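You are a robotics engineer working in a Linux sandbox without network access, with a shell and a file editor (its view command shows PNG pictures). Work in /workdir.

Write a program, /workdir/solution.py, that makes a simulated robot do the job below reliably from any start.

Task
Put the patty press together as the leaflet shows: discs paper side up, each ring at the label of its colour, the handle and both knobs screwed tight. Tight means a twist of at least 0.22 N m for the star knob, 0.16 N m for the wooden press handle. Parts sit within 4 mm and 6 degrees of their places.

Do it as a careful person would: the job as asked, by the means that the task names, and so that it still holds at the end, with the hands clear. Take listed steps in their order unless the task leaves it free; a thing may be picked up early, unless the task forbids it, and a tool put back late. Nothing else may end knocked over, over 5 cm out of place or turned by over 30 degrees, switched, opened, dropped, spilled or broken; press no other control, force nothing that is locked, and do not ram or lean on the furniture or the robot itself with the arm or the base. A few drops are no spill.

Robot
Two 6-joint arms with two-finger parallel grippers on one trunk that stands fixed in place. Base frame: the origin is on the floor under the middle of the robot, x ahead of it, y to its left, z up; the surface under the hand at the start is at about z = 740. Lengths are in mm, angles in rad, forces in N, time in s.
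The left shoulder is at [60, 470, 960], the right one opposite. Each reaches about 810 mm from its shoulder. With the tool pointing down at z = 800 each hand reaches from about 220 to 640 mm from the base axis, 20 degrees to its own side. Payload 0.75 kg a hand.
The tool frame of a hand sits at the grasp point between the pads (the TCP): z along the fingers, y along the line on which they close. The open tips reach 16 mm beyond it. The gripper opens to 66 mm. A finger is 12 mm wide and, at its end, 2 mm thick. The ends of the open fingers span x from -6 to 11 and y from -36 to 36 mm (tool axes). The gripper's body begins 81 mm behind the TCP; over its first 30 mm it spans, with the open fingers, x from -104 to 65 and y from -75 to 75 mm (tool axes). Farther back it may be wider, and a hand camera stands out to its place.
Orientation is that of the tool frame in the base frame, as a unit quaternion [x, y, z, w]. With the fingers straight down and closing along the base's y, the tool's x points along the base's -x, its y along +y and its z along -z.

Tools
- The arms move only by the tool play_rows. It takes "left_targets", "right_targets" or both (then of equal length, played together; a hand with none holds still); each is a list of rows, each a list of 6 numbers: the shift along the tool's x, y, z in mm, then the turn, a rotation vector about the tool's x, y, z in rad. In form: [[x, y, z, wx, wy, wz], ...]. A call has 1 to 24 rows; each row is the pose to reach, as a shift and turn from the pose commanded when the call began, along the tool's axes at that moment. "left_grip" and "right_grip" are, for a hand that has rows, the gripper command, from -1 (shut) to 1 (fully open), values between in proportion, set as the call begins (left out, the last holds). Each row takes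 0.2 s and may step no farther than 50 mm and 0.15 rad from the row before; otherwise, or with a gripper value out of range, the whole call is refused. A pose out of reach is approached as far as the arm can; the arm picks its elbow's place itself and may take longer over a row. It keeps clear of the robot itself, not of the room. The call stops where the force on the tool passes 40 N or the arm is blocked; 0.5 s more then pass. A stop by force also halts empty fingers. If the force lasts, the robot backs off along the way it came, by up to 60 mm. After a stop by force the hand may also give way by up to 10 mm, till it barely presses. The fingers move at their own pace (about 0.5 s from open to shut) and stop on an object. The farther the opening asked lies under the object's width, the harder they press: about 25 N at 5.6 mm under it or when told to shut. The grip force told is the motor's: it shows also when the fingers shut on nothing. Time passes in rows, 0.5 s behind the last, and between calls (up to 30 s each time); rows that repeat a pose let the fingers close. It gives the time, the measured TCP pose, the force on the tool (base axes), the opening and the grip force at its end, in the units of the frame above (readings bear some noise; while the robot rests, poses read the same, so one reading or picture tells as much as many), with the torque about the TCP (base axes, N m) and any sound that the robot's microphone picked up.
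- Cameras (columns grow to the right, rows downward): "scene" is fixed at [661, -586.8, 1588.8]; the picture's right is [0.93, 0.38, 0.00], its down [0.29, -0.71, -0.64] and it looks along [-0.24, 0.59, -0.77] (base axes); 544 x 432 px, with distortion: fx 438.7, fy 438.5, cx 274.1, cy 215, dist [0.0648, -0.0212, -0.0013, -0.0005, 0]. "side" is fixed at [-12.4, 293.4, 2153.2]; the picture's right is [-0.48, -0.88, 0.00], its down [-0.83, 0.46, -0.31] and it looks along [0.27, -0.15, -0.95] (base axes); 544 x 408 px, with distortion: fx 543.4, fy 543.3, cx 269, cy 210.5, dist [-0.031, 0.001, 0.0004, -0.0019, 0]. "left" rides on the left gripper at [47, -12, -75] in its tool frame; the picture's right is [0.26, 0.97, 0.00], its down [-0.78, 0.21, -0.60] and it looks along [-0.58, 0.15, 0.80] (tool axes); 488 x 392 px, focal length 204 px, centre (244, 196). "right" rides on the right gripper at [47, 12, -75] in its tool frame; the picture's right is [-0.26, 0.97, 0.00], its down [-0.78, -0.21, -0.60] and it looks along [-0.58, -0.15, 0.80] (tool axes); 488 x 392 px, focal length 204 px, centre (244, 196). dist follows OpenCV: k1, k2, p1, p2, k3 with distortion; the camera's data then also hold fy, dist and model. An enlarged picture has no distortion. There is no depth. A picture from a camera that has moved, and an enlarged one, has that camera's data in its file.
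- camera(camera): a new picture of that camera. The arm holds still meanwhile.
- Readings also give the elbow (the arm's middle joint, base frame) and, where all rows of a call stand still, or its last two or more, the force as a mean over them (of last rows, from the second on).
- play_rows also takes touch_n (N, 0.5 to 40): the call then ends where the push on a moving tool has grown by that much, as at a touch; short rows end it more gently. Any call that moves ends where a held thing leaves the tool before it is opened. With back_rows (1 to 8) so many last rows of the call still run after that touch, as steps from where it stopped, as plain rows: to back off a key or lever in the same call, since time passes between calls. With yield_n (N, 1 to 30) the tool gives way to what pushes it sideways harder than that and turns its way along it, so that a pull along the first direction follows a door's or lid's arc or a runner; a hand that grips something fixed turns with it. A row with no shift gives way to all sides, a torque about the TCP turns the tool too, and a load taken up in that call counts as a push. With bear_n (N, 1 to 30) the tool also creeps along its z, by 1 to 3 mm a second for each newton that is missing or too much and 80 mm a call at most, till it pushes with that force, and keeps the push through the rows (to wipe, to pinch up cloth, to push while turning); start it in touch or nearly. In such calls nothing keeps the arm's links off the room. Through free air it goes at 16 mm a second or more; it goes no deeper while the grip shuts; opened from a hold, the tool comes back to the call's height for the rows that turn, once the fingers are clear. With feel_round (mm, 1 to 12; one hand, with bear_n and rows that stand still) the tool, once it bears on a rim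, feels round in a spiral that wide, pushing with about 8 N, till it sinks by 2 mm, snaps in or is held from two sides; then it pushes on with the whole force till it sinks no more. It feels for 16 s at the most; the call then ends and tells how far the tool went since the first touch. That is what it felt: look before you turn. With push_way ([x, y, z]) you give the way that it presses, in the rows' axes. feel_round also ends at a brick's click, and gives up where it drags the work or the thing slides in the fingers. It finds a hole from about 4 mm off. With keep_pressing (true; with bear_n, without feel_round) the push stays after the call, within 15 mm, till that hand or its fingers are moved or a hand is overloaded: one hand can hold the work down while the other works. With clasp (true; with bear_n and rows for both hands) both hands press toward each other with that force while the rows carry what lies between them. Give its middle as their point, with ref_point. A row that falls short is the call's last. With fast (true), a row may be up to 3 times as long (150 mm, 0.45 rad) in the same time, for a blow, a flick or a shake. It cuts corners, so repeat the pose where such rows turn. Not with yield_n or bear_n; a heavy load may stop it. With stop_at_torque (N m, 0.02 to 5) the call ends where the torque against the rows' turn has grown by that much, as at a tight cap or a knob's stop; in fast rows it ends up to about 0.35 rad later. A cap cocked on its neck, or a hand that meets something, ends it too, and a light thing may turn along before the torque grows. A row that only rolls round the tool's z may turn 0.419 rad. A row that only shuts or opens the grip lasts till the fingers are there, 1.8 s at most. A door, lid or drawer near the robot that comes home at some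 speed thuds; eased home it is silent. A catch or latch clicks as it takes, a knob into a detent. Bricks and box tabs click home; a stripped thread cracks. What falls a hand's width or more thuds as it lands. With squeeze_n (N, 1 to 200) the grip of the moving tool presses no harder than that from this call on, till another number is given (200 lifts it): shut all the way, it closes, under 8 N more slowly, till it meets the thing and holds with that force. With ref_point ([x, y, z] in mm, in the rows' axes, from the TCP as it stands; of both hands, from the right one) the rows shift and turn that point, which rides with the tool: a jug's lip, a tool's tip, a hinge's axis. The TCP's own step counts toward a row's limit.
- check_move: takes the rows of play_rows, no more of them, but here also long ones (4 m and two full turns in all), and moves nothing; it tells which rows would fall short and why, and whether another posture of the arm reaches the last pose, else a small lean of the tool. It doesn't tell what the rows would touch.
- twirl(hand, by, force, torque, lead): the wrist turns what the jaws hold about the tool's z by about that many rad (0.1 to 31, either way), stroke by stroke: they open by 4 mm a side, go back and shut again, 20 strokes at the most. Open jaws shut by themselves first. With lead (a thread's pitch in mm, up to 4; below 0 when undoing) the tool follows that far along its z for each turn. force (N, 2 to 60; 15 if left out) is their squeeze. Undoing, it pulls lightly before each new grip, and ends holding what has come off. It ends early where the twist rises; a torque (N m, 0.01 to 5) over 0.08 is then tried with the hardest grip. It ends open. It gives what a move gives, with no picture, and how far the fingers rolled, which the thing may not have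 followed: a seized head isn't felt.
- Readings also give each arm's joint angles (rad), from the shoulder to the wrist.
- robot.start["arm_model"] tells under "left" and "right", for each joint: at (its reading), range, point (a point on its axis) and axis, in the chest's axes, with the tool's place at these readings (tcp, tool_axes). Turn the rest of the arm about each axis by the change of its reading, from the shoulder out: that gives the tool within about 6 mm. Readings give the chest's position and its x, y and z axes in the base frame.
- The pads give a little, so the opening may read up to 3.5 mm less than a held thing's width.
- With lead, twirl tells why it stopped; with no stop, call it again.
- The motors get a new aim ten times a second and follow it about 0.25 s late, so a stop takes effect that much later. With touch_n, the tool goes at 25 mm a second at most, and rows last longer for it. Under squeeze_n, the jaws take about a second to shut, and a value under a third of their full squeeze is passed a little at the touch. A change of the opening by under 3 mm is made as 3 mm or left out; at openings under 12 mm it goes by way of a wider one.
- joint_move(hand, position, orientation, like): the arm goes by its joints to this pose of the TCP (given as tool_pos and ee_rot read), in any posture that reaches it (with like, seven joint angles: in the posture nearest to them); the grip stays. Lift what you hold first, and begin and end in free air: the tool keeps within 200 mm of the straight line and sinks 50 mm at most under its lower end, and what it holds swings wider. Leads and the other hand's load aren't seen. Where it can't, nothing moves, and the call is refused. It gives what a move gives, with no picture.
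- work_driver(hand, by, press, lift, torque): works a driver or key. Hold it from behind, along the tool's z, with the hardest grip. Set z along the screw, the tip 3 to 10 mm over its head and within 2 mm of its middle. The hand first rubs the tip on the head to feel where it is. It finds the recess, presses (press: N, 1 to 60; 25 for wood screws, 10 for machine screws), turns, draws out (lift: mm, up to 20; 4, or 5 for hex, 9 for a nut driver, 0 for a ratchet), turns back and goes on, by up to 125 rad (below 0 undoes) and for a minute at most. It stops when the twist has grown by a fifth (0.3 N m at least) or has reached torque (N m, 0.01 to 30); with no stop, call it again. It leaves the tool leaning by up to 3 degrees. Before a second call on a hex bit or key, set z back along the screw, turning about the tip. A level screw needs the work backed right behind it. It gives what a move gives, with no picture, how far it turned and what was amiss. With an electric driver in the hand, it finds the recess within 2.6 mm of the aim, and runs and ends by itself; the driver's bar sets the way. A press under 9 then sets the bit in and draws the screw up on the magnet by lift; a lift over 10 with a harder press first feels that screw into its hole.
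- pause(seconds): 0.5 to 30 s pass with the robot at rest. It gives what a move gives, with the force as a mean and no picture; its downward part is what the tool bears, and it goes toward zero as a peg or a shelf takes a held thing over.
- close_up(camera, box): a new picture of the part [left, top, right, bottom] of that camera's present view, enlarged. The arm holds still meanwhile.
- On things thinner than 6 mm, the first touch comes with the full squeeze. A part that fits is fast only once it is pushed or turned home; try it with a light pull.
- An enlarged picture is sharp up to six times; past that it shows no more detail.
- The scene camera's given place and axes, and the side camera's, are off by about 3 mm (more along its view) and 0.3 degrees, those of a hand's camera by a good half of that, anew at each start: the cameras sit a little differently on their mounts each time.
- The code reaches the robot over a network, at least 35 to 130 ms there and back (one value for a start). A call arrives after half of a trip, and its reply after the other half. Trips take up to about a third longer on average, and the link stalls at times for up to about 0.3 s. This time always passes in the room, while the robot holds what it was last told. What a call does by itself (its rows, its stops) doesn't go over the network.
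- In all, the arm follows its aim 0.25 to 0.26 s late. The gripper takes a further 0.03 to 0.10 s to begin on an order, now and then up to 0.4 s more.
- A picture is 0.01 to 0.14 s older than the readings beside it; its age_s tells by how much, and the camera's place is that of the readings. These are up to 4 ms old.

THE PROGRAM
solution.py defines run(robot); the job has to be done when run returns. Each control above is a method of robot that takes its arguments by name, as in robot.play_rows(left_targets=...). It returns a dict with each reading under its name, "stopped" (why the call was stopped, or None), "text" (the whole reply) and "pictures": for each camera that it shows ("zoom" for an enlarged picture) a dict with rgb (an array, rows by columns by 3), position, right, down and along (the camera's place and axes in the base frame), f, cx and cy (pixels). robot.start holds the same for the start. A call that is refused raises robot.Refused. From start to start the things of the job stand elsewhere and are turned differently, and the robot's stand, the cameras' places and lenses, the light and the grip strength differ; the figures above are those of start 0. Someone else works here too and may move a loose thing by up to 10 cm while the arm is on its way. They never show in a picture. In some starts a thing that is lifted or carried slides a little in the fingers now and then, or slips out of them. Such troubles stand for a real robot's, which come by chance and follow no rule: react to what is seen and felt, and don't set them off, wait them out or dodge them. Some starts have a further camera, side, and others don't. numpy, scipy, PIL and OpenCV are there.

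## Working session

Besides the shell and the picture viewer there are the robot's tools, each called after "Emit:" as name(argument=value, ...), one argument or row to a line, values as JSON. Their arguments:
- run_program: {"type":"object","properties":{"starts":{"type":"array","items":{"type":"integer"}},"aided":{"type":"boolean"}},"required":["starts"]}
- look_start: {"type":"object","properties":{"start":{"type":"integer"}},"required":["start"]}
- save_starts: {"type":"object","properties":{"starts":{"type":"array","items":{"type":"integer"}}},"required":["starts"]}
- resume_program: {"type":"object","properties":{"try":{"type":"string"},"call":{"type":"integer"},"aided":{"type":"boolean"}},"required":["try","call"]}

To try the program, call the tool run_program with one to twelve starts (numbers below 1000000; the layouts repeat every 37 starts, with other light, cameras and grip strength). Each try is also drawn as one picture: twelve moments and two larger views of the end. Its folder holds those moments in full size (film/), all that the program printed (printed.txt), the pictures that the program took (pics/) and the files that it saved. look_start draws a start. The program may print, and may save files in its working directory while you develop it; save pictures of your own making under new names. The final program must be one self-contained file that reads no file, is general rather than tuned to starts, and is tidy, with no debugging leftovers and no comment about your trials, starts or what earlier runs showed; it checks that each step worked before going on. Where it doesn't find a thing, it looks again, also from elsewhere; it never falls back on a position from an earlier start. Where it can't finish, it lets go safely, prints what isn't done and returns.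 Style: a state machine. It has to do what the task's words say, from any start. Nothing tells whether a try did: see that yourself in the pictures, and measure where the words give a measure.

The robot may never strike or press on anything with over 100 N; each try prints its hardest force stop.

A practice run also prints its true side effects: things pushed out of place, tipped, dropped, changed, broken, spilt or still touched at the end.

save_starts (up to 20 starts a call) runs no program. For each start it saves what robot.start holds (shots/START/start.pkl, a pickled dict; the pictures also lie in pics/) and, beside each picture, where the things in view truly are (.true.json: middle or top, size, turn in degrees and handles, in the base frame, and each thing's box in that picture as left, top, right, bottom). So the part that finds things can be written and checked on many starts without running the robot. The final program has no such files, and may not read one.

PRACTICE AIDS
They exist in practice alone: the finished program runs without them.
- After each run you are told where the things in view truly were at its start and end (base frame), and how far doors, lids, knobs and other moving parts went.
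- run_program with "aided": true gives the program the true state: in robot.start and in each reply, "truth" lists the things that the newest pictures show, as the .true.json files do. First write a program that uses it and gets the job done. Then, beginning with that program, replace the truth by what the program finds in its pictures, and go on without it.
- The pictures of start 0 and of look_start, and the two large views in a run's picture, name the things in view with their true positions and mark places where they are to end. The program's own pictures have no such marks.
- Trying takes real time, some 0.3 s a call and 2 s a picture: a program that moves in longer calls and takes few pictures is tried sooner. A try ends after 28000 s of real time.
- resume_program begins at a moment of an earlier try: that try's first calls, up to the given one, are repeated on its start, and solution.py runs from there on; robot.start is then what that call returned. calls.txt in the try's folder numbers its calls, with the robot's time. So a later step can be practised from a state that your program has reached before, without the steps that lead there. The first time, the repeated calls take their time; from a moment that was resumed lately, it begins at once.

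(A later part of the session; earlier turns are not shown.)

```bash
cd /workdir && cat src/f_hand.py src/e_kin.py
```

```text
# ---------------------------------------------------------------------------
# Calibration: a Kalman filter over both arms' errors and the place of the base
# ---------------------------------------------------------------------------

class Calibration:
    """Each arm has lasting joint offsets, offsets that change with its posture, and an offset of the tool."""

    LASTING = np.array([14, 8, 8, 35, 25, 50]) / 1000
    PASSING = np.array([1.5, 2.5, 2.5, 6, 6, 5]) / 1000
    TOOL = np.array([0.8, 0.8, 0.8, 0.004, 0.004, 0.004])
    FLOOR = scatter(0.12, 0.12, 0.0008, 0.0008)
    ARMS = {"left": slice(0, 18), "right": slice(18, 36)}
    BASE = slice(36, 39)

    def __init__(self):
        arm = np.r_[self.LASTING, self.PASSING, self.TOOL]
        self.x, self.P = np.zeros(39), np.diag(np.r_[arm, arm, 0, 0, 0] ** 2)

    def offsets(self, side):
        lasting, passing, tool = self.x[self.ARMS[side]].reshape(3, 6)
        return lasting + passing, changed(np.eye(4), tool)

    def travel(self, side, angle):
        """Forgets what holds only near a posture, as the joints turn by angle."""
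        keep, renew = np.ones(39), np.zeros(39)
        rows = np.arange(39)[self.ARMS[side]][6:12]
        keep[rows] = math.exp(-angle / 0.8 - 0.01)
        renew[rows] = (1 - keep[rows] ** 2) * self.PASSING ** 2
        self.x, self.P = keep * self.x, self.P * np.outer(keep, keep) + np.diag(renew)

    @property
    def base(self):
        x, y, yaw = self.x[self.BASE]
        return upright((x, y, TABLE + PLATE), yaw)

    def put_base(self, T, side, yaw):
        self.x[self.BASE] = T[0, 3], T[1, 3], heading(T[:, 0])
        self.P[self.BASE], self.P[:, self.BASE] = 0, 0
        self.loosen_base(side, yaw)

    def loosen_base(self, side, yaw):
        self.P[self.BASE, self.BASE] += np.diag(np.square([side, side, yaw]))

    def slopes(self, hand, T, on_base):
        """How the pose at which a hand's camera finds a thing changes with the state."""
        H = np.zeros((6, 39))
        joints = hand.link.slopes(hand.q + self.offsets(hand.side)[0])
        tool = np.kron(np.eye(2), hand.T[:3, :3])
        H[:, self.ARMS[hand.side]] = -lever(T[:3, 3] - hand.T[:3, 3]) @ np.hstack([joints, joints, tool])
        if on_base:
            H[:, self.BASE] = lever(T[:3, 3] - self.base[:3, 3])[:, [0, 1, 5]]
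        return H

    def expect(self, hand, T, own, on_base=False):
        """Where the camera should find a thing at T whose own pose has the covariance own."""
        H = self.slopes(hand, T, on_base)
        return Fit(T, H @ self.P @ H.T + own + self.FLOOR)

    def learn(self, hand, prior, fit, on_base=False):
        """Takes in a fit that was made from an expected pose; returns the thing's pose in the room."""
        seen = inv(hand.T) @ fit.T
        gain = self.P @ self.slopes(hand, prior.T, on_base).T @ np.linalg.inv(prior.spread)
        self.x = self.x + gain @ change(prior.T, fit.T)
        kept = np.linalg.inv(np.linalg.inv(prior.spread) + np.linalg.inv(
            np.linalg.inv(np.linalg.inv(fit.spread) - np.linalg.inv(prior.spread) * 0.999) + self.FLOOR))
        self.P = self.P - gain @ (prior.spread - kept) @ gain.T
        return hand.T @ seen


# ---------------------------------------------------------------------------
# A hand with its camera
# ---------------------------------------------------------------------------

OPEN = 66.0


class Trouble(Exception):
    """A step didn't work."""


class Stopped(Trouble):
    """The robot ended a move early."""


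class Hand:
    """Moves by joint angles. Each joint sags and sticks within a band of lags, so the commands lead by that much."""

    # The band's middle and half width in mrad, each as a constant and per mm that the joint lifts the tool in a radian.
    SAG = np.array([[0, -4, -4.1, 0, -1, 0], [0, 0.031, 0.009, 0.054, 0.025, 0]]) / 1000
    STICK = np.array([[1.8, 4, 5.4, 2.8, 3.7, 2.6], [0, -0.0175, 0, 0, 0, 0]]) / 1000
    LEAST = np.array([0.6, 1.0, 1.5, 2.0, 2.0, 2.0]) / 1000     # a joint doesn't turn back for less
    STEERING = np.array([1.0, 0, 0, 1.5, 3.0, 3.0])             # shares of the joints in small corrections
    NOISE, ENCODER = np.array([0.15, 0.15, 0.15, 0.002, 0.002, 0.002]), 0.0005

    def __init__(self, robot, side, calibration):
        self.robot, self.side, self.calibration = robot, side, calibration
        self.link = Linkage(robot.start, side)
        self.mount, self.measured = camera_mount(side), False
        self.q = self.link.angles(robot.start[side + "_joint angles"])
        self.take(robot.start)
        self.command, self.sense = self.q.copy(), np.zeros(6)    # sense: the way that each joint turned last

    def take(self, reply):
        read = pose(reply[self.side + "_tool_pos"], Rotation.from_quat(reply[self.side + "_ee_rot"]).as_matrix())
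        before, q = self.q, self.link.angles(reply[self.side + "_joint angles"])
        slopes = self.link.slopes(q) / self.NOISE[:, None]
        miss = change(self.link.forward(q), read) / self.NOISE
        self.q = q + np.linalg.solve(slopes.T @ slopes + np.eye(6) / self.ENCODER ** 2, slopes.T @ miss)
        self.calibration.travel(self.side, norm(self.q - before))
        self.width, self.squeeze = reply[self.side + "_gripper_width"], reply[self.side + "_grasp_force"]
        self.force, self.torque = (np.array(reply[self.side + key]) for key in ("_ft_force", "_wrist_torque"))
        self.reply = reply

    def pose_at(self, q):
        offsets, tool = self.calibration.offsets(self.side)
        return self.link.forward(q + offsets) @ tool

    def angles_for(self, T):
        offsets, tool = self.calibration.offsets(self.side)
        return self.link.inverse(T @ inv(tool)) - offsets

    @property
    def T(self):
        """The true pose of the tool, as far as it is known."""
        return self.pose_at(self.q)

    def lag(self, q, sense):
        weights = np.stack([np.ones(6), self.link.slopes(q)[2]])
        return ((self.SAG + sense * self.STICK) * weights).sum(0)

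    def anchor(self, command):
        """Sets the joints' commands outright, which clears the error that rows add up."""
        T = self.link.forward(command)
        try:
            self.take(self.robot.joint_move(hand=self.side, position=T[:3, 3].tolist(),
                                            orientation=Rotation.from_matrix(T[:3, :3]).as_quat().tolist(),
                                            like=list(self.reply[self.side + "_joint angles"])))
            self.command = command
        except self.robot.Refused:
            self.send([command] * 2)

    def relax(self):
        """Puts each joint's command in the middle of its band, so that the tool presses on nothing."""
        self.sense = np.zeros(6)
        self.anchor(self.q + self.lag(self.q, self.sense))

    def send(self, commands, width=None, **options):
        """Plays commanded joint angles as rows."""
        if width is not None:
            options[self.side + "_grip"] = float(np.clip(2 * width / OPEN - 1, -1, 1))
        steps = []
        for a, b in zip([self.command, *commands], commands):
            parts = (apart(self.link.forward(a), self.link.forward(b)) / (44, 0.135)).max()
            steps += list(np.linspace(a, b, int(parts) + 2)[1:])
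        for first in range(0, len(steps), 24):
            back, batch = inv(self.link.forward(self.command)), steps[first:first + 24]
            rows = [change(np.eye(4), back @ self.link.forward(q)).tolist() for q in batch]
            self.take(self.robot.play_rows(**{self.side + "_targets": rows}, **options))
            self.command = batch[-1]
            if stop := self.reply["stopped"]:
                self.relax()
                raise Stopped(stop)

    def commands_for(self, postures):
        """The commands that lead through postures; a joint that turns back first takes up its slack."""
        at, commands = self.q, [self.command]
        extra = np.clip(self.command - at - self.lag(at, self.sense), -0.05, 0.05)
        for q in postures:
            onward = np.sign(q - at) == self.sense
            turns = ~onward & (np.abs(q - at) > self.LEAST)
            self.sense = np.where(turns, np.sign(q - at), self.sense)
            lag = self.lag(q, self.sense) + extra
            if turns[1:3].any():
                commands.append(np.where(turns, at + lag, commands[-1]))
            at = np.where(onward | turns, q, at)
            commands.append(at + lag)
        return commands[1:]

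    def follow(self, postures, **options):
        """Goes through postures in one flowing move."""
        commands = self.commands_for(postures)
        self.send(commands + commands[-1:], **options)
        self.relax()

    def step_through(self, postures):
        """Goes through postures that lie close together one by one, which is more exact."""
        for command in self.commands_for(postures):
            self.anchor(command)
            if self.reply["stopped"] or apart(self.pose_at(command - self.lag(command, self.sense)), self.T)[0] > 18:
                self.relax()
                raise Stopped("the hand is held up")

    def line(self, start, end, step=20.0):
        """The postures along a straight line."""
        distance, angle = apart(start, end)
        count = max(1, math.ceil(max(distance / step, angle / 0.08)))
        return [self.angles_for(between(start, end, (k + 1) / count)) for k in range(count)]

    def arc(self, start, end, step=28.0):
        """The postures between two poses as each joint turns evenly."""
        first, last, count = self.angles_for(start), self.angles_for(end), 1
        while True:
            postures = np.linspace(first, last, count + 1)
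            poses = [self.link.forward(q) for q in postures]
            if all(d < step and a < step / 280 for d, a in map(apart, poses, poses[1:])):
                return list(postures[1:])
            count += 1 + count // 4

    def glide(self, *stops):
        """Goes along straight lines."""
        self.step_through([q for pair in zip((self.T, *stops), stops) for q in self.line(*pair)])

    def sweep_to(self, T, **options):
        self.follow(self.arc(self.T, T), **options)

    def rise(self, height):
        self.glide(shifted(self.T, height * UP))

    def circle(self, start, point, angle, sink, step=0.1, **options):
        """Turns from the pose start about the vertical through a point (tool axes) and sinks meanwhile."""
        count = math.ceil(abs(angle) / step)
        self.follow([self.angles_for(shifted(turned(start, share * angle * UP, apply(start, point)), -share * sink * UP))
                     for share in np.arange(1, count + 1) / count], **options)

    def miss(self, T, point):
        """The shift of a point (tool axes) and the turn that the tool lacks to the pose T."""
        return change(self.T @ pose(point), T @ pose(point))

    def steer(self, T, point, drop, yaw_arm=0.0):
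        """Goes down by drop and meanwhile brings a point (tool axes) over where it is at the pose T.

        yaw_arm is the distance from the point at which a turn about the vertical matters.
        """
        miss = self.miss(T, point)
        if norm(miss[:2]) > 2.2 or norm(miss[3:5]) > 0.022 or abs(miss[5]) > 0.05:
            self.step_through([self.angles_for(shifted(T, -(miss[2] + drop) * UP))])
            return
        rows = np.eye(6)[[0, 1, 5]] * np.array([[1], [1], [max(yaw_arm, 10)]])
        slopes = rows @ lever(self.T[:3, :3] @ point) @ self.link.slopes(self.q) * self.STEERING
        correction = self.STEERING * np.linalg.lstsq(slopes, rows @ miss * (0.7, 0.7, 0.7 * (yaw_arm > 0)), rcond=None)[0]
        self.step_through([self.angles_for(shifted(self.T, -drop * UP)) + correction])

    def come_down_to(self, T):
        """Goes to a pose from straight above."""
        self.glide(shifted(T, max(8.0, self.T[2, 3] - T[2, 3] - 10) * UP), T)

    def lower(self, T, point, stride, give=3.5, guided=False, yaw_arm=0.0):
        """Steps down to T till the tool is held up by give; returns how far above T a point (tool axes) ends.

        If guided, the tool keeps to the upright line that it is on.
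        """
        above, behind = -self.miss(T, point)[2], 0.0
        while above > 0.6 and behind < give:
            drop = min(stride, max(above, 1.5))
            self.steer(self.T if guided else T, point, drop, yaw_arm)
            before, above = above, -self.miss(T, point)[2]
            short = drop - (before - above)
            behind = behind + short if short > 0.4 * drop else 0.0
        return above

    def grip(self, width):
        self.send([self.command] * 4, width)

    def picture(self, data):
        """A picture of this hand's camera, placed in tool axes and with the fingers masked."""
        picture = Picture(data, self.mount)
        for hull in finger_hulls(self.width):
            picture.cover(hull)
        return picture

    def look(self):
        """A wide picture, placed in the room."""
        return self.placed(self.picture(self.robot.camera(camera=self.side)["pictures"][self.side]))

    def look_at(self, points):
        """An enlarged picture round points, all in tool axes."""
        local = apply(inv(self.mount), points)
        pixels = WIDE_SIZE / 2 + WIDE_F * local[:, :2] / np.maximum(local[:, 2:], 10)
        low, high = np.clip(pixels.min(0) - 12, 0, WIDE_SIZE), np.clip(pixels.max(0) + 12, 0, WIDE_SIZE)
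        half = WIDE_SIZE / 2 * np.clip(((high - low) / WIDE_SIZE).max(), 0.18, 1)
        middle = np.clip((low + high) / 2, half, WIDE_SIZE - half)
        box = [int(v) for v in np.r_[middle - half, middle + half]]
        return self.picture(self.robot.close_up(camera=self.side, box=box)["pictures"]["zoom"])

    def look_closely(self, kind, T):
        """An enlarged picture of a part in the room."""
        return self.placed(self.look_at(apply(inv(self.T) @ T, kind.skin)))

    def placed(self, picture):
        picture.place = self.T @ self.mount
        return picture

    def find_mount(self):
        """Measures where the camera sits, from the open fingertips; False if they aren't made out."""
        shape = fingertip_shape(self.width)
        picture = self.look_at([(x, y, z) for x in (-14, 16) for y in (-44, 44) for z in (0, 16)])
        picture.covered[:] = 0
        prior = Fit(np.eye(4), scatter(1.6, 1.6, 0.003, 0.003))
        fit = max((refine([picture], shape, prior, T, reach=8) for T in sweep(picture, shape, [prior.T], 18)),
                  key=lambda f: f.support, default=prior)
        if fit.support > 0.7:
            self.mount = inv(fit.T) @ self.mount
        return fit.support > 0.7

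# ---------------------------------------------------------------------------
# Arm kinematics
# ---------------------------------------------------------------------------

class Linkage:
    """A six-joint arm with a spherical wrist. Joint angles are those of a right arm."""

    def __init__(self, start, side):
        model = start["arm_model"][side]
        used = [0, 1, 3, 4, 5, 6]
        points = np.array(model["point"], float) + start["chest position"]
        self.signs = np.array([-1, 1, 1, -1, 1, -1] if side == "left" else [1] * 6)
        self.limits = np.sort(np.array(model["range"])[used] * self.signs[:, None], axis=1)
        self.shoulder, upper = points[1], points[3] - points[1]
        self.upper, self.fore = norm(upper), norm(points[5] - points[3])
        self.hand = norm(np.array(model["tcp"]) + start["chest position"] - points[5])
        self.crook = math.atan2(norm(upper[:2]), upper[2]) - model["at"][1]
        self.used = used

    def angles(self, reading):
        return np.array(reading)[self.used] * self.signs

    def forward(self, q):
        waist = rot(q[0] * UP)
        elbow = self.shoulder + self.upper * waist @ rot((q[1] + self.crook) * EY) @ UP
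        R = waist @ rot((q[1] + q[2]) * EY)
        wrist = elbow + self.fore * R[:, 2]
        R = R @ rot(q[3] * UP) @ rot(q[4] * EY) @ rot(q[5] * UP)
        return pose(wrist + self.hand * R[:, 2], R)

    def wrist(self, T):
        return T[:3, 3] - self.hand * T[:3, 2]

    def slopes(self, q):
        """Shift and turn of the tool per turn of each joint."""
        here = self.forward(q)
        return np.stack([change(here, self.forward(q + step)) for step in 1e-5 * np.eye(6)], 1) / 1e-5

    def inverse(self, T):
        """Joint angles with the elbow up and the wrist bent down; out of reach, the arm is straight."""
        reach = self.wrist(T) - self.shoulder
        span = norm(reach)
        cosine = min(1.0, (span ** 2 - self.upper ** 2 - self.fore ** 2) / (2 * self.upper * self.fore))
        bend = math.acos(cosine)
        lift = (math.atan2(norm(reach[:2]), reach[2]) - self.crook
                - math.atan2(self.fore * math.sin(bend), self.upper + self.fore * cosine))
        waist, elbow = heading(reach), bend + self.crook
        W = (rot(waist * UP) @ rot((lift + elbow) * EY)).T @ T[:3, :3]
        return np.array([waist, lift, elbow, math.atan2(W[1, 2], W[0, 2]),
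                         math.acos(np.clip(W[2, 2], -1, 1)), math.atan2(W[2, 1], -W[2, 0])])

    def slack(self, q):
        """How far (rad) a posture is from the joints' ends and from postures that are hard to steer."""
        ends = min((q - self.limits[:, 0]).min(), (self.limits[:, 1] - q).min())
        return min(3 * ends, (q[2] - self.crook - 0.2) / 2, q[4] - 0.2, 1.9 - abs(q[3]))
```

```bash
cd /workdir && cat src/j_job.py
```

```text
# ---------------------------------------------------------------------------
# The job
# ---------------------------------------------------------------------------

class State(Enum):
    SURVEY = auto()     # look over the table with both hands' cameras
    CHOOSE = auto()     # take the leaflet's next step and plan a move for it
    SEARCH = auto()     # look for a missing part from other places
    APPROACH = auto()   # go over the part and see that it is still there
    GRASP = auto()
    CARRY = auto()
    INSERT = auto()
    SET_DOWN = auto()   # put the part on the table, for the other hand or another grip
    SCREW = auto()
    VERIFY = auto()     # see that the part sits in its place
    RECOVER = auto()
    FINISH = auto()     # let go, draw back and tell what isn't done
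    END = auto()


PARK = (310, 480, 1020, 0, 0)
LOOKOUTS = ((360, 170, 960, -15, 18), (400, 120, 960, -42, -5), (420, 270, 970, -20, -18), (380, 400, 970, 0, -22))
MORE_LOOKOUTS = ((380, 90, 960, -55, 40), (330, 260, 1000, -25, 25), (380, 300, 1020, -10, 5))
PITCH = 1.5


def station(hand, x, y, z, yaw, lean):
    """A pose that is given for the left hand, mirrored for the right one."""
    sign = 1 if hand.side == "left" else -1
    return pose((x, sign * y, z), pointing(sign * yaw * DEG, lean * DEG))


class Job:
    def __init__(self, robot):
        self.robot, self.calibration = robot, Calibration()
        self.hands = [Hand(robot, side, self.calibration) for side in ("right", "left")]
        self.world = World(self.calibration)
        self.hand = self.hands[0]                       # the one at work; the other is parked
        self.slot = self.thing = self.move = None       # the step, its part and the plan for it
        self.held = None                                # the part's pose in tool axes while it is held
        self.troubles = 0

    def run(self):
        state = State.SURVEY
        while state is not State.END:
            try:
                state = getattr(self, state.name.lower())()
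            except (Trouble, self.robot.Refused) as trouble:
                print(f"{state.name.lower()} ({self.slot.name if self.slot else 'start'}): {trouble}")
                self.troubles += 1
                state = State.END if state is State.FINISH else State.RECOVER if self.troubles < 6 else State.FINISH

    # -- Moving ------------------------------------------------------------

    def outline(self):
        """Points of the working hand and what it holds, in tool axes."""
        load = [] if self.held is None else [apply(self.held, self.thing.kind.skin)]
        return np.vstack([GRIPPER_BODY, finger_skin(self.hand.width), *load])

    def travel(self, target):
        self.hand.follow(route(self.hand, target, self.world.room(), self.outline()))

    def work_with(self, hand):
        if hand is not self.hand:
            self.travel(station(self.hand, *PARK))
            self.hand = hand

    # -- Looking -----------------------------------------------------------

    def load(self):
        """What the hand holds, as something that hides other things."""
        return [] if self.held is None else [(self.thing.kind.shape, self.hand.T @ self.held, 2.0)]

    def look_round(self, fallen=False):
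        """Takes a wide picture and notes what it shows of the base and the loose parts."""
        hand, picture = self.hand, self.hand.look()
        if self.world.has_base:
            self.world.track_base(hand, [picture], self.load())
        if self.held is not None:
            picture.cover(apply(hand.T @ self.held, self.thing.kind.skin))
        self.world.scan(hand, picture, fallen)

    def see_base(self, *closer):
        """Measures where the base is, from a new wide picture and any enlarged ones."""
        hand, world = self.hand, self.world
        pictures = [hand.look(), *closer]
        if world.track_base(hand, pictures, self.load()):
            return
        self.calibration.loosen_base(5, 0.03)
        if not (world.track_base(hand, pictures[:1], self.load()) or world.find_base(hand, pictures[0])):
            raise Trouble("the base isn't seen")

    def locate(self, kind, T, own, others=(), on_base=False):
        """A part's pose from an enlarged picture; own is the covariance of where it was thought to be."""
        hand = self.hand
        prior = self.calibration.expect(hand, T, own, on_base)
        fit = search([hand.look_closely(kind, T)], kind.shape, prior, spins(kind, T), others, 8)
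        if fit.support < kind.sure or fit.count < 25:
            raise Trouble(f"the {kind.name} isn't seen where it should be")
        return self.calibration.learn(hand, prior, fit, on_base)

    def see_held(self, target=()):
        """Measures how the part sits in the fingers; returns the picture, which also shows the target's points."""
        hand, kind = self.hand, self.thing.kind
        if abs(hand.width - kind.width) > 6:
            raise Trouble(f"the {kind.name} isn't in the fingers")
        picture = hand.look_at(np.vstack([apply(self.held, kind.skin), *(apply(inv(hand.T), p) for p in target)]))
        others = [(shape, inv(hand.T) @ T, margin) for shape, T, margin in self.world.occluders()]
        fit = search([picture], kind.shape, Fit(self.held, scatter(1.2, 1.2, 0.03, 0.03)), (), others, 5)
        if fit.support < kind.sure:
            raise Trouble(f"the {kind.name} has shifted in the fingers")
        self.held = fit.T
        return hand.placed(picture)

    # -- States ------------------------------------------------------------

    def survey(self):
        world = self.world
        for hand in self.hands:
            hand.relax()
            hand.sweep_to(station(hand, *PARK), width=OPEN)
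        for lookouts in (LOOKOUTS, MORE_LOOKOUTS):
            for hand in self.hands:
                for lookout in lookouts:
                    hand.sweep_to(station(hand, *lookout))
                    hand.measured = hand.measured or hand.find_mount()
                    picture = hand.look()
                    if world.has_base:
                        world.track_base(hand, [picture])
                    else:
                        world.find_base(hand, picture)
                    world.ground.take_in(picture)
                    world.leaflet.take_in(picture)
                    world.scan(hand, picture)
                hand.sweep_to(station(hand, *PARK))
            if world.has_base and world.leaflet.T is not None:
                return State.CHOOSE
        print("The base or the leaflet isn't found.")
        return State.FINISH

    def choose(self):
        slot = next((slot for slot in self.world.slots if not slot.done), None)
        if slot is None:
            return State.FINISH
        if slot is not self.slot:
            self.slot, self.troubles = slot, 0
        slot.tries += 1
        if slot.tries > 14:
            return State.FINISH
        if slot.filled:
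            return State.SCREW
        things = [thing for thing in self.world.things if thing.kind is slot.kind]
        plans = [(plan_move(self.world, self.hands, thing, slot), thing) for thing in things]
        self.move, self.thing = min(plans, key=lambda plan: plan[0].cost, default=(Move(), None))
        return State.APPROACH if np.isfinite(self.move.cost) else State.SEARCH

    def search(self):
        world, kind = self.world, self.slot.kind
        known = sum(thing.kind is kind for thing in world.things)
        low, high = world.ground.outline.min(0), world.ground.outline.max(0)
        points = [np.array([x, y, TABLE]) for x in np.linspace(low[0] + 50, high[0] - 130, 3)
                  for y in np.linspace(low[1] + 60, high[1] - 60, 6)]
        while points:
            point = points.pop(np.argmin([norm(point - self.hand.T[:3, 3]) for point in points]))
            hand = min(self.hands, key=lambda h: norm(point - h.link.shoulder))
            for tool in viewpoints(hand, point, world.room())[:1]:
                self.work_with(hand)
                self.travel(tool)
                self.look_round(fallen=True)
            if sum(thing.kind is kind for thing in world.things) > known:
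                return State.CHOOSE
        print(f"No {kind.name} is found that a hand can take.")
        return State.FINISH

    def approach(self):
        pick, thing = self.move.pick, self.thing
        self.work_with(pick.hand)
        self.hand.grip(opening(thing.kind))
        planned = thing.middle
        over, beside = hover_over(pick.tool, self.world.room(), self.outline())
        self.travel(beside)
        self.look_round(fallen=not thing.stands)
        if thing not in self.world.things or norm(thing.middle - planned) > 10:
            return State.CHOOSE
        pick.tool = regrasp(thing.kind, thing.T, pick)
        if np.isinf(cost_of(self.hand, thing.kind, pick.tool, self.world.room(thing), 30)):
            return State.CHOOSE
        return State.GRASP

    def grasp(self):
        hand, thing, kind, pick = self.hand, self.thing, self.thing.kind, self.move.pick
        pad, loose = pad_of(kind), 0.004 if thing.stands else 0.03
        gap = apply(thing.T, kind.skin)[:, 2].max() + 7 - apply(pick.tool, fingers(kind))[:, 2].min()
        for _ in range(3):
            hand.come_down_to(shifted(pick.tool, gap * UP))
            thing.T = self.locate(kind, resting(thing), scatter(4, 100 * loose, loose, 0.2))
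            pick.tool = regrasp(kind, resting(thing), pick)
            miss = hand.miss(pick.tool, pad)
            if norm(miss[:2]) < 4 and norm(miss[3:]) < 0.06:
                break
        if hand.lower(pick.tool, pad, 4.0) > 3:
            raise Trouble("the fingers don't get down beside the " + kind.name)
        self.take_hold(kind)
        self.world.things.remove(thing)
        self.held = inv(hand.T) @ thing.T
        self.held[1, 3] -= apply(self.held, kind.grip * UP)[1]
        hand.rise(32)
        self.see_held()
        return State.CARRY

    def take_hold(self, kind):
        self.hand.grip(0)
        self.hand.relax()
        if abs(self.hand.width - kind.width) > 7:
            raise Trouble(f"the fingers haven't got the {kind.name}")

    def goal(self, height):
        """The pose that the held part is to have at a height over where it first meets its place."""
        if self.move.spot is not None:
            return shifted(self.move.spot, height * UP)
        return self.world.place_of(self.slot, self.slot.entry + height)

    def tool_for(self, goal):
        """The planned pose of the tool, corrected so that the held part comes to lie at goal."""
        R = self.move.put.tool[:3, :3]
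        R = rot(swing(R @ self.held[:3, 2], goal[:3, 2])) @ R
        if self.thing.kind is BAR:
            R = rot(wrap(2 * (heading(goal[:, 0]) - heading(R @ self.held[:3, 0]))) / 2 * UP) @ R
        return pose(goal[:3, 3] - R @ self.held[:3, 3], R)

    def carry(self):
        self.travel(self.tool_for(self.goal(70 if self.slot.entry < 50 or self.move.spot is not None else 40)))
        self.see_held()
        if self.move.spot is None:
            self.see_base()
            return State.INSERT
        self.look_round()
        return State.SET_DOWN

    def line_up(self, height):
        """Brings the held part to a height over its place and measures both from there."""
        hand, kind = self.hand, self.thing.kind
        for _ in range(3):
            hand.come_down_to(self.tool_for(self.goal(height)))
            self.see_base(self.see_held([apply(self.goal(-8), kind.skin[kind.skin[:, 2] < 1])]))
            miss = hand.miss(self.tool_for(self.goal(height)), self.held[:3, 3])
            if norm(miss[:2]) < 4 and norm(miss[3:]) < 0.05:
                return

    def insert(self):
        hand, slot, kind = self.hand, self.slot, self.thing.kind
        depth = 4 if slot.twist else slot.entry - slot.seat
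        for offset in ((0, 0), (0, 0), (1.2, 0), (-1.2, 0), (0, 1.2), (0, -1.2)):
            self.line_up(10)
            foot, mouth = self.held[:3, 3], self.goal(-min(depth, 5)) @ pose((*offset, 0))
            above = hand.lower(self.tool_for(mouth), foot, 2.0, yaw_arm=POST_X * (kind is BAR))
            if above < 2.2 and depth > 5:
                above = hand.lower(self.tool_for(self.goal(-depth)), foot, min(10.0, depth / 4), 6.0, guided=True)
            self.calibration.loosen_base(0.5, 0.003)
            hand.relax()
            if above < 2.2:
                break
            hand.rise(self.goal(18)[2, 3] - (hand.T @ self.held)[2, 3])
        else:
            raise Trouble(f"the {kind.name} doesn't go in")
        slot.filled = True
        if slot.twist:
            hand.circle(hand.T, foot, -40 * DEG, 1.5)
        self.let_go()
        return State.SCREW if slot.twist else State.VERIFY

    def set_down(self):
        hand, thing = self.hand, self.thing
        hand.come_down_to(self.tool_for(self.goal(8)))
        hand.lower(self.tool_for(self.goal(-1)), self.held[:3, 3], 2.5)
        hand.relax()
        thing.T = resting(Thing(thing.kind, hand.T @ self.held))
        self.world.things.append(thing)
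        self.let_go()
        return State.CHOOSE

    def let_go(self):
        """Opens the fingers and goes up to where the camera looks down on the part."""
        hand = self.hand
        hand.grip(np.clip(hand.width + 13, 30, OPEN))
        self.held = None
        hand.glide(*hover_over(hand.T, self.world.room(), self.outline()))

    def screw(self):
        slot, kind, world = self.slot, self.slot.kind, self.world
        room, pad = world.room(), pad_of(kind)
        plans = [(plan_strokes(hand, kind, world.place_of(slot), room), hand) for hand in self.hands]
        (_, lean, first, widest), hand = min(plans, key=lambda plan: plan[0][0] + (plan[1] is not self.hand))
        if lean is None:
            raise Trouble(f"no hand can turn the {kind.name}")
        self.work_with(hand)
        hand.grip(opening(kind))
        T = world.place_of(slot, slot.entry - 4)
        self.travel(hover_over(upright(T[:3, 3], first) @ grasp(kind, lean), room, self.outline(), 45)[1])
        stops, at = 0, None
        for _ in range(math.ceil(14 * 2 * math.pi / widest)):
            self.see_base()
            T = self.locate(kind, T, scatter(0.5, 4 if at is None else 1.5, 0.01, 0.3), world.occluders(slot), True)
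            height = T[2, 3] - world.calibration.base[2, 3]
            start, span = first, widest
            if kind is KNOB:
                back = (first - heading(T[:, 0]) + 8 * DEG) % (60 * DEG) - 8 * DEG
                start, span = first - back, widest - back
            tool = upright(world.place_of(slot, height)[:3, 3], start) @ grasp(kind, lean)
            if at is None:
                hand.come_down_to(shifted(tool, 6 * UP))
            else:
                back = (start - at + 0.5) % (2 * math.pi) - 0.5
                hand.circle(turned(tool, -back * UP, apply(tool, pad)), pad, back, -5, 0.12)
            hand.lower(tool, pad, 2.0)
            self.take_hold(kind)
            begin = hand.T
            try:
                hand.circle(begin, pad, -span, 1.5 + PITCH * span / (2 * math.pi), 0.04 if height < slot.seat + 2.5 else 0.1,
                            stop_at_torque=slot.twist)
                stops = 0
            except Stopped:
                stops += 1
            turn = (heading(begin[:, 1]) - heading(hand.T[:, 1]) + 0.3) % (2 * math.pi) - 0.3
            self.calibration.loosen_base(0.5, 0.003)
            if stops == 2:
                slot.tight = True
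                self.let_go()
                return State.VERIFY
            hand.grip(opening(kind))
            at, T = start - turn, T @ upright((0, 0, -PITCH * turn / (2 * math.pi)), -turn)
        raise Trouble(f"the {kind.name} doesn't get tight")

    def verify(self):
        slot, world = self.slot, self.world
        self.see_base()
        T = self.locate(slot.kind, world.place_of(slot), scatter(1.5, 2, 0.03, 0.02 if slot.kind is BAR else 0.3),
                        world.occluders(slot), True)
        off = inv(world.place_of(slot)) @ T
        if norm(off[:3, 3]) > 3.5 or off[2, 2] < math.cos(5.5 * DEG):
            raise Trouble(f"the {slot.kind.name} doesn't sit in its place")
        return State.CHOOSE

    def holds(self):
        return self.held is not None and abs(self.hand.width - self.thing.kind.width) < 7

    def recover(self):
        """Takes a held part back to where it was picked up; else gets clear and looks anew."""
        self.hand.relax()
        if self.holds():
            self.move = Move(self.move.pick, self.move.pick, resting(self.thing))
            self.travel(self.tool_for(self.goal(70)))
            return State.SET_DOWN
        self.let_go()
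        self.world.things = [thing for thing in self.world.things if thing is not self.thing]
        self.look_round(fallen=True)
        return State.CHOOSE

    def finish(self):
        undone = [slot.name for slot in self.world.slots if not slot.done]
        print("Not done: " + ", ".join(undone[:1]) if undone else "The press is put together.")
        if undone:
            return State.END
        self.travel(station(self.hand, *PARK))
        return State.END


def run(robot):
    Job(robot).run()
```

```bash
cd /workdir && cat src/a_geom.py src/b_shapes.py src/c_fit.py
```

```text
import functools
import math
from dataclasses import dataclass, field
from enum import Enum, auto

import cv2
import numpy as np
from scipy.spatial.transform import Rotation

# ---------------------------------------------------------------------------
# Poses: 4 x 4 matrices, in mm
# ---------------------------------------------------------------------------

EX, EY, UP = np.eye(3)
DEG = math.pi / 180
norm = np.linalg.norm


def unit(v):
    return v / np.maximum(norm(v, axis=-1, keepdims=True), 1e-12)


def rot(vector):
    return cv2.Rodrigues(np.asarray(vector, float))[0]


def rotvec(R):
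    return Rotation.from_matrix(R).as_rotvec()


def pose(position=(0, 0, 0), R=None):
    T = np.eye(4)
    T[:3, 3] = position
    if R is not None:
        T[:3, :3] = R
    return T


def inv(T):
    return pose(-T[:3, :3].T @ T[:3, 3], T[:3, :3].T)


def apply(T, points):
    return np.asarray(points, float) @ T[:3, :3].T + T[:3, 3]


def shifted(T, shift):
    return pose(T[:3, 3] + shift, T[:3, :3])


def turned(T, vector, pivot):
    R = rot(vector)
    return pose(pivot + R @ (T[:3, 3] - pivot), R @ T[:3, :3])


def change(A, B):
    """The shift and the turn, as six numbers, that take pose A to pose B."""
    return np.r_[B[:3, 3] - A[:3, 3], rotvec(B[:3, :3] @ A[:3, :3].T)]


def changed(T, step):
    return pose(T[:3, 3] + step[:3], rot(step[3:]) @ T[:3, :3])


def between(A, B, share):
    return changed(A, share * change(A, B))


def apart(A, B):
    """Distance and angle between two poses."""
    return norm(change(A, B).reshape(2, 3), axis=1)


def lever(arm):
    """Maps a small shift and turn of a body at one point to those at a point that lies at arm from it."""
    M = np.eye(6)
    M[:3, 3:] = np.cross(arm, np.eye(3))
    return M


def scatter(side, height, tilt, yaw):
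    """A covariance of shift and turn from its standard deviations."""
    return np.diag(np.square([side, side, height, tilt, tilt, yaw]))


def swing(a, b):
    """The smallest turn that takes direction a to direction b."""
    axis = np.cross(a, b)
    return unit(axis) * math.atan2(norm(axis), a @ b)


def wrap(angle):
    return (angle + math.pi) % (2 * math.pi) - math.pi


def heading(v):
    return math.atan2(v[1], v[0])


def level(angle):
    return np.array([math.cos(angle), math.sin(angle), 0.0])


def upright(position, yaw=0.0):
    return pose(position, rot(yaw * UP))


def pointing(yaw, lean=0.0):
    """Tool axes with the camera looking toward yaw and the fingers leaning out that way."""
    return rot(yaw * UP) @ rot(-lean * EY) @ np.diag([-1.0, 1.0, -1.0])


# ---------------------------------------------------------------------------
# Shapes: solids that hide things, and edges that pictures show
# ---------------------------------------------------------------------------

class Shape:
    def __init__(self):
        self.tubes, self.boxes, self.flanks, self.rows = [], [], [], []

    def edge(self, points, tangents, across, tint=None, weight=1.0):
        """Edge points; tint is the change of colour that is expected along `across`."""
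        points = np.asarray(points, float)
        parts = [points, tangents, across, (0, 0, 0) if tint is None else tint]
        self.rows.append(np.hstack([np.broadcast_to(p, points.shape) for p in parts]
                                   + [np.full((len(points), 1), weight)]))
        return self

    def line(self, a, b, across, spacing=3.0, **how):
        a, b = np.array(a, float), np.array(b, float)
        count = max(2, int(norm(b - a) / spacing))
        share = (np.arange(count)[:, None] + 1) / (count + 1)
        return self.edge(a + share * (b - a), unit(b - a), across, **how)

    def rectangle(self, x0, x1, y0, y1, z, **how):
        self.line((x0, y0, z), (x1, y0, z), -EY, **how).line((x0, y1, z), (x1, y1, z), EY, **how)
        return self.line((x0, y0, z), (x0, y1, z), -EX, **how).line((x1, y0, z), (x1, y1, z), EX, **how)

    def circle(self, radius, z, x=0.0, count=72, **how):
        angle = np.arange(count) * 2 * math.pi / count
        out = np.stack([np.cos(angle), np.sin(angle), 0 * angle], 1)
        return self.edge(radius * out + (x, 0, z), np.cross(UP, out), out, **how)

    def flank(self, r0, z0, r1, z1, x=0.0, spacing=2.0, tint=(0, 0, 0), weight=1.0):
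        """The outline of a cone or cylinder, which depends on where it is seen from."""
        count = max(1, int(math.hypot(z1 - z0, r1 - r0) / spacing))
        for share in (np.arange(count) + 0.5) / count:
            self.flanks.append((x, r0 + share * (r1 - r0), z0 + share * (z1 - z0),
                                (r1 - r0) / (z1 - z0), *tint, weight))
        return self

    def tube(self, inner, outer, z0, z1, x=0.0):
        self.tubes.append((x, inner, outer, z0, z1))
        return self

    def box(self, low, high):
        self.boxes.append((np.array(low, float), np.array(high, float)))
        return self

    def edges(self, eye):
        """Rows of point, tangent, across, tint and weight, as seen from eye."""
        rows = list(self.rows)
        if self.flanks:
            flanks = np.array(self.flanks)
            x, radius, z, slope = flanks.T[:4]
            middle = np.stack([x, 0 * x, z], 1)
            sight = eye - middle
            cosine = (radius + slope * sight[:, 2]) / np.maximum(norm(sight[:, :2], axis=1), 1e-6)
            for sign in (1, -1):
                angle = np.arctan2(sight[:, 1], sight[:, 0]) + sign * np.arccos(np.clip(cosine, -1, 1))
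                out = np.stack([np.cos(angle), np.sin(angle), 0 * angle], 1)
                rows.append(np.hstack([middle + radius[:, None] * out, unit(slope[:, None] * out + UP),
                                       out, flanks[:, 4:]])[np.abs(cosine) < 0.95])
        return np.vstack(rows)

    def hides(self, points, eye, margin=-0.3):
        """Which points lie behind the shape, grown by margin (all in its own frame)."""
        ray = eye - points
        ray = np.where(np.abs(ray) < 1e-9, 1e-9, ray)
        hidden = np.zeros(len(points), bool)
        for low, high in self.boxes:
            a, b = (low - margin - points) / ray, (high + margin - points) / ray
            hidden |= np.minimum(np.maximum(a, b).min(1), 1) > np.maximum(np.minimum(a, b).max(1), 0)
        square = (ray[:, :2] ** 2).sum(1)
        for x, inner, outer, z0, z1 in self.tubes:
            off = points[:, :2] - (x, 0)
            nearest = -(off * ray[:, :2]).sum(1) / square
            miss = (off ** 2).sum(1) - nearest ** 2 * square
            half = np.sqrt(np.maximum((outer + margin) ** 2 - miss, 0) / square)
            bore = np.sqrt(np.maximum(max(inner - margin, 0) ** 2 * (inner > 0) - miss, 0) / square)
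            a, b = (z0 - margin - points[:, 2]) / ray[:, 2], (z1 + margin - points[:, 2]) / ray[:, 2]
            enter = np.maximum(np.maximum(np.minimum(a, b), nearest - half), 0)
            leave = np.minimum(np.minimum(np.maximum(a, b), nearest + half), 1)
            hidden |= (leave > enter) & ((enter < nearest - bore) | (leave > nearest + bore))
        return hidden

    def skin(self, spacing):
        """Points all over the surface."""
        def steps(low, high):
            return np.linspace(low, high, max(2, math.ceil((high - low) / spacing) + 1))

        points = []
        for low, high in self.boxes:
            grid = np.stack(np.meshgrid(*map(steps, low, high)), -1).reshape(-1, 3)
            points.append(grid[((grid == low) | (grid == high)).any(1)])
        for x, inner, outer, z0, z1 in self.tubes:
            ends = [(radius, z) for radius in steps(inner, outer)[:-1] for z in (z0, z1)]
            for radius, z in ends + [(outer, z) for z in steps(z0, z1)]:
                angle = steps(0, 2 * math.pi * radius)[1:] / max(radius, 1e-6)
                points.append(np.stack([x + radius * np.cos(angle), radius * np.sin(angle), z + 0 * angle], 1))
        return np.vstack(points)

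# ---------------------------------------------------------------------------
# Fitting a shape to pictures
# ---------------------------------------------------------------------------

class Picture:
    """A picture of a hand's camera; `place` is the camera's pose in the frame that fits are made in."""

    def __init__(self, data, place):
        self.f, self.middle = float(data["f"]), np.array([data["cx"], data["cy"]], float) - 0.5
        self.rgb, self.place = np.ascontiguousarray(data["rgb"]), place
        self.size = np.array(self.rgb.shape[1::-1])
        self.smooth = cv2.GaussianBlur(self.rgb.astype(np.float32), (0, 0), 0.7)
        self.covered = np.zeros(self.rgb.shape[:2], np.uint8)

    def table(self):
        """The colour of the blue table top in this picture's light."""
        colours = self.smooth[::4, ::4].reshape(-1, 3) + 4
        blue = (colours[:, 2] > 1.2 * colours[:, 0]) & (colours[:, 1] > 1.1 * colours[:, 0])
        return np.median(colours[blue], axis=0) if blue.sum() > 50 else np.array([85.0, 108.0, 125.0])

    def project(self, points):
        local = apply(inv(self.place), points)
        return self.middle + self.f * local[..., :2] / np.maximum(local[..., 2:], 1e-3)

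    def rays(self, pixels):
        flat = (np.asarray(pixels, float) - self.middle) / self.f
        return np.concatenate([flat, np.ones_like(flat[..., :1])], -1) @ self.place[:3, :3].T

    def shows(self, pixels, border=3):
        inside = ((pixels >= border) & (pixels <= self.size - 1 - border)).all(-1)
        spot = np.clip(np.round(pixels), 0, self.size - 1).astype(int)
        return inside & (self.covered[spot[..., 1], spot[..., 0]] == 0)

    def sample(self, pixels, image=None):
        pixels = np.clip(pixels, -1e4, 1e4).astype(np.float32)
        return cv2.remap(self.smooth if image is None else image, pixels[..., 0], pixels[..., 1],
                         cv2.INTER_LINEAR, borderMode=cv2.BORDER_REPLICATE)

    def cover(self, points):
        """Masks what lies behind the convex hull of points."""
        points = points[(points - self.place[:3, 3]) @ self.place[:3, 2] > 2]
        if len(points):
            corners = np.clip(self.project(points), -8000, 8000).astype(np.int32)
            cv2.fillConvexPoly(self.covered, cv2.convexHull(corners), 1)


class Outline:
    """The edge points of a shape that one picture can show, with their directions in the picture."""

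    def __init__(self, picture, shape, T, others=()):
        eye = picture.place[:3, 3]
        own_eye = apply(inv(T), eye)
        rows = shape.edges(own_eye)
        points = apply(T, rows[:, :3])
        keep = ~shape.hides(rows[:, :3], own_eye)
        self.whole = rows[keep, 12].sum()
        keep &= picture.shows(picture.project(points)) & ((points - eye) @ picture.place[:3, 2] > 15)
        for other, place, margin in others:
            back = inv(place)
            keep &= ~other.hides(apply(back, points), apply(back, eye), margin)
        rows, points = rows[keep], points[keep]
        self.picture, self.local, self.tint, self.weight = picture, rows[:, :3], rows[:, 9:12], rows[:, 12]
        self.pixels = picture.project(points)
        self.along = unit(picture.project(points + 0.1 * rows[:, 3:6] @ T[:3, :3].T) - self.pixels)
        normal = self.along[:, ::-1] * (1, -1)
        outward = picture.project(points + 0.1 * rows[:, 6:9] @ T[:3, :3].T) - self.pixels
        self.normal = normal * np.where((normal * outward).sum(1) < 0, -1, 1)[:, None]

    def contrast(self, rise):
        """How well changes of colour per pixel, a row for each point, suit its edge."""
        size = norm(rise, axis=-1)
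        tinted = np.abs(self.tint).sum(1) > 0
        wanted = np.einsum("nsc,nc->ns", rise, self.tint)
        return size, np.where(tinted[:, None], np.clip(3 * wanted, 0, size), size)

    def candidates(self, reach, most=4):
        """Offsets along the normals at which the picture has edges, and the edges' worth."""
        steps = np.arange(-reach - 1.5, reach + 1.6, 0.5)
        spots = self.pixels[:, None] + steps[:, None] * self.normal[:, None]
        profile = sum(self.picture.sample(spots + k * self.along[:, None]) for k in (-1.5, -0.5, 0.5, 1.5)) / 4
        size, suits = self.contrast(profile[:, 2:] - profile[:, :-2])
        before, here, after = size[:, :-2], size[:, 1:-1], size[:, 2:]
        peak = (here >= before) & (here > after) & self.picture.shows(spots[:, 2:-2], 1)
        worth = np.where(peak, np.maximum(suits[:, 1:-1] - 1.5, 0), 0)
        worth = worth / (worth + 6) * (0.25 + 0.75 * here / np.maximum(here, cv2.dilate(here, np.ones((1, 13))) + 1e-6))
        offset = steps[2:-2] + 0.25 * (before - after) / np.minimum(before - 2 * here + after, -1e-6)
        best = np.argsort(-worth * np.exp(-(steps[2:-2] / (1.5 * reach)) ** 2), axis=1)[:, :most]
        return np.take_along_axis(offset, best, 1), np.take_along_axis(worth, best, 1)

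    def slopes(self, T):
        """Change of each point's offset per shift and turn of the shape."""
        points = apply(T, self.local)
        axes = self.picture.place[:3, :3]
        local = (points - self.picture.place[:3, 3]) @ axes
        depth = local[:, 2:]
        grad = np.hstack([self.normal, -(self.normal * local[:, :2]).sum(1, keepdims=True) / depth])
        grad = (self.picture.f * grad / depth) @ axes.T
        return np.hstack([grad, np.cross(points - T[:3, 3], grad)])


@dataclass
class Fit:
    """A pose with the covariance of its shift and turn."""
    T: np.ndarray
    spread: np.ndarray
    support: float = 0.0    # share of the edge points in view that lie on an edge of the picture
    count: float = 0.0      # number of those
    shown: float = 0.0      # share of the edge points that are in view


DAMPING = np.diag([0, 0, 0, 1500, 1500, 1500])


def refine(pictures, shape, prior, start=None, others=(), reach=6.0):
    """Moves the shape from start (else from the prior fit) till its edges lie on the pictures' edges."""
    stiffness = np.linalg.inv(prior.spread)
    T = prior.T if start is None else start
    widest = min(p.f for p in pictures)
    for wide in [w for w in (reach, reach / 2, reach / 4) if w > 2.5] + [2.5, 2.0]:
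        outlines = [o for o in (Outline(p, shape, T, others) for p in pictures) if len(o.local)]
        if sum(len(o.local) for o in outlines) < 8:
            return Fit(prior.T, prior.spread)
        scales = [(o.picture.f / widest if wide > 2.5 else 1.0) for o in outlines]
        found = [o.candidates(round(2 * wide * s) / 2) for o, s in zip(outlines, scales)]
        for blur in (0.6, 0.45, 0.35, 0.3):
            normal, pull = stiffness.copy(), -stiffness @ change(prior.T, T)
            support = total = 0.0
            for outline, scale, (offset, worth) in zip(outlines, scales, found):
                moved = ((outline.picture.project(apply(T, outline.local)) - outline.pixels) * outline.normal).sum(1)
                miss = offset - moved[:, None]
                width = blur * wide * scale
                belief = worth * np.exp(-0.5 * (miss / width) ** 2)
                share = belief / (belief.sum(1, keepdims=True) + 0.15) * outline.weight[:, None]
                slopes = outline.slopes(T)
                noise = 4 * width ** 2
                normal += (slopes * share.sum(1)[:, None]).T @ slopes / noise
                pull += slopes.T @ (share * miss).sum(1) / noise
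                support += ((belief.max(1) > 0.08) * outline.weight).sum()
                total += outline.weight.sum()
            T = changed(T, np.linalg.solve(normal + DAMPING, pull))
    return Fit(T, np.linalg.inv(normal), support / total, support, total / sum(o.whole for o in outlines))


def sweep(picture, shape, starts, reach, others=(), most=3):
    """Slides each start's outline over the picture and returns the best placed poses."""
    rises = [cv2.Sobel(picture.smooth, cv2.CV_32F, *d, scale=0.125) for d in ((1, 0), (0, 1))]
    stride = max(1.5, reach / 14)
    rises = [cv2.GaussianBlur(r, (0, 0), stride / 2) * (0.5 + stride / 2) for r in rises]
    steps = np.arange(-reach, reach + 0.1, stride)
    shifts = np.stack(np.meshgrid(steps, steps), -1).reshape(-1, 2)
    found = []
    for T in starts:
        outline = Outline(picture, shape, T, others)
        if len(outline.local) < 8:
            continue
        every = slice(None, None, len(outline.local) // 160 + 1)
        outline.tint, weight, normal = outline.tint[every], outline.weight[every], outline.normal[every]
        spots = outline.pixels[every, None] + shifts
        across = sum(picture.sample(spots, r) * normal[:, None, k, None] for k, r in enumerate(rises))
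        suits = outline.contrast(across)[1]
        worth = np.where(picture.shows(spots, 1), suits / (suits + 8), 0.15)
        score = (weight @ worth / weight.sum()).reshape(len(steps), -1)
        score = (score * (score >= cv2.dilate(score, np.ones((5, 5))))).ravel()
        middle = outline.pixels.mean(0)
        for k in np.argsort(-score)[:most]:
            turn = swing(*unit(picture.rays([middle, middle + shifts[k]])))
            found.append((score[k], turned(T, turn, picture.place[:3, 3])))
    found.sort(key=lambda f: -f[0])
    return [T for _, T in found[:most]]
```

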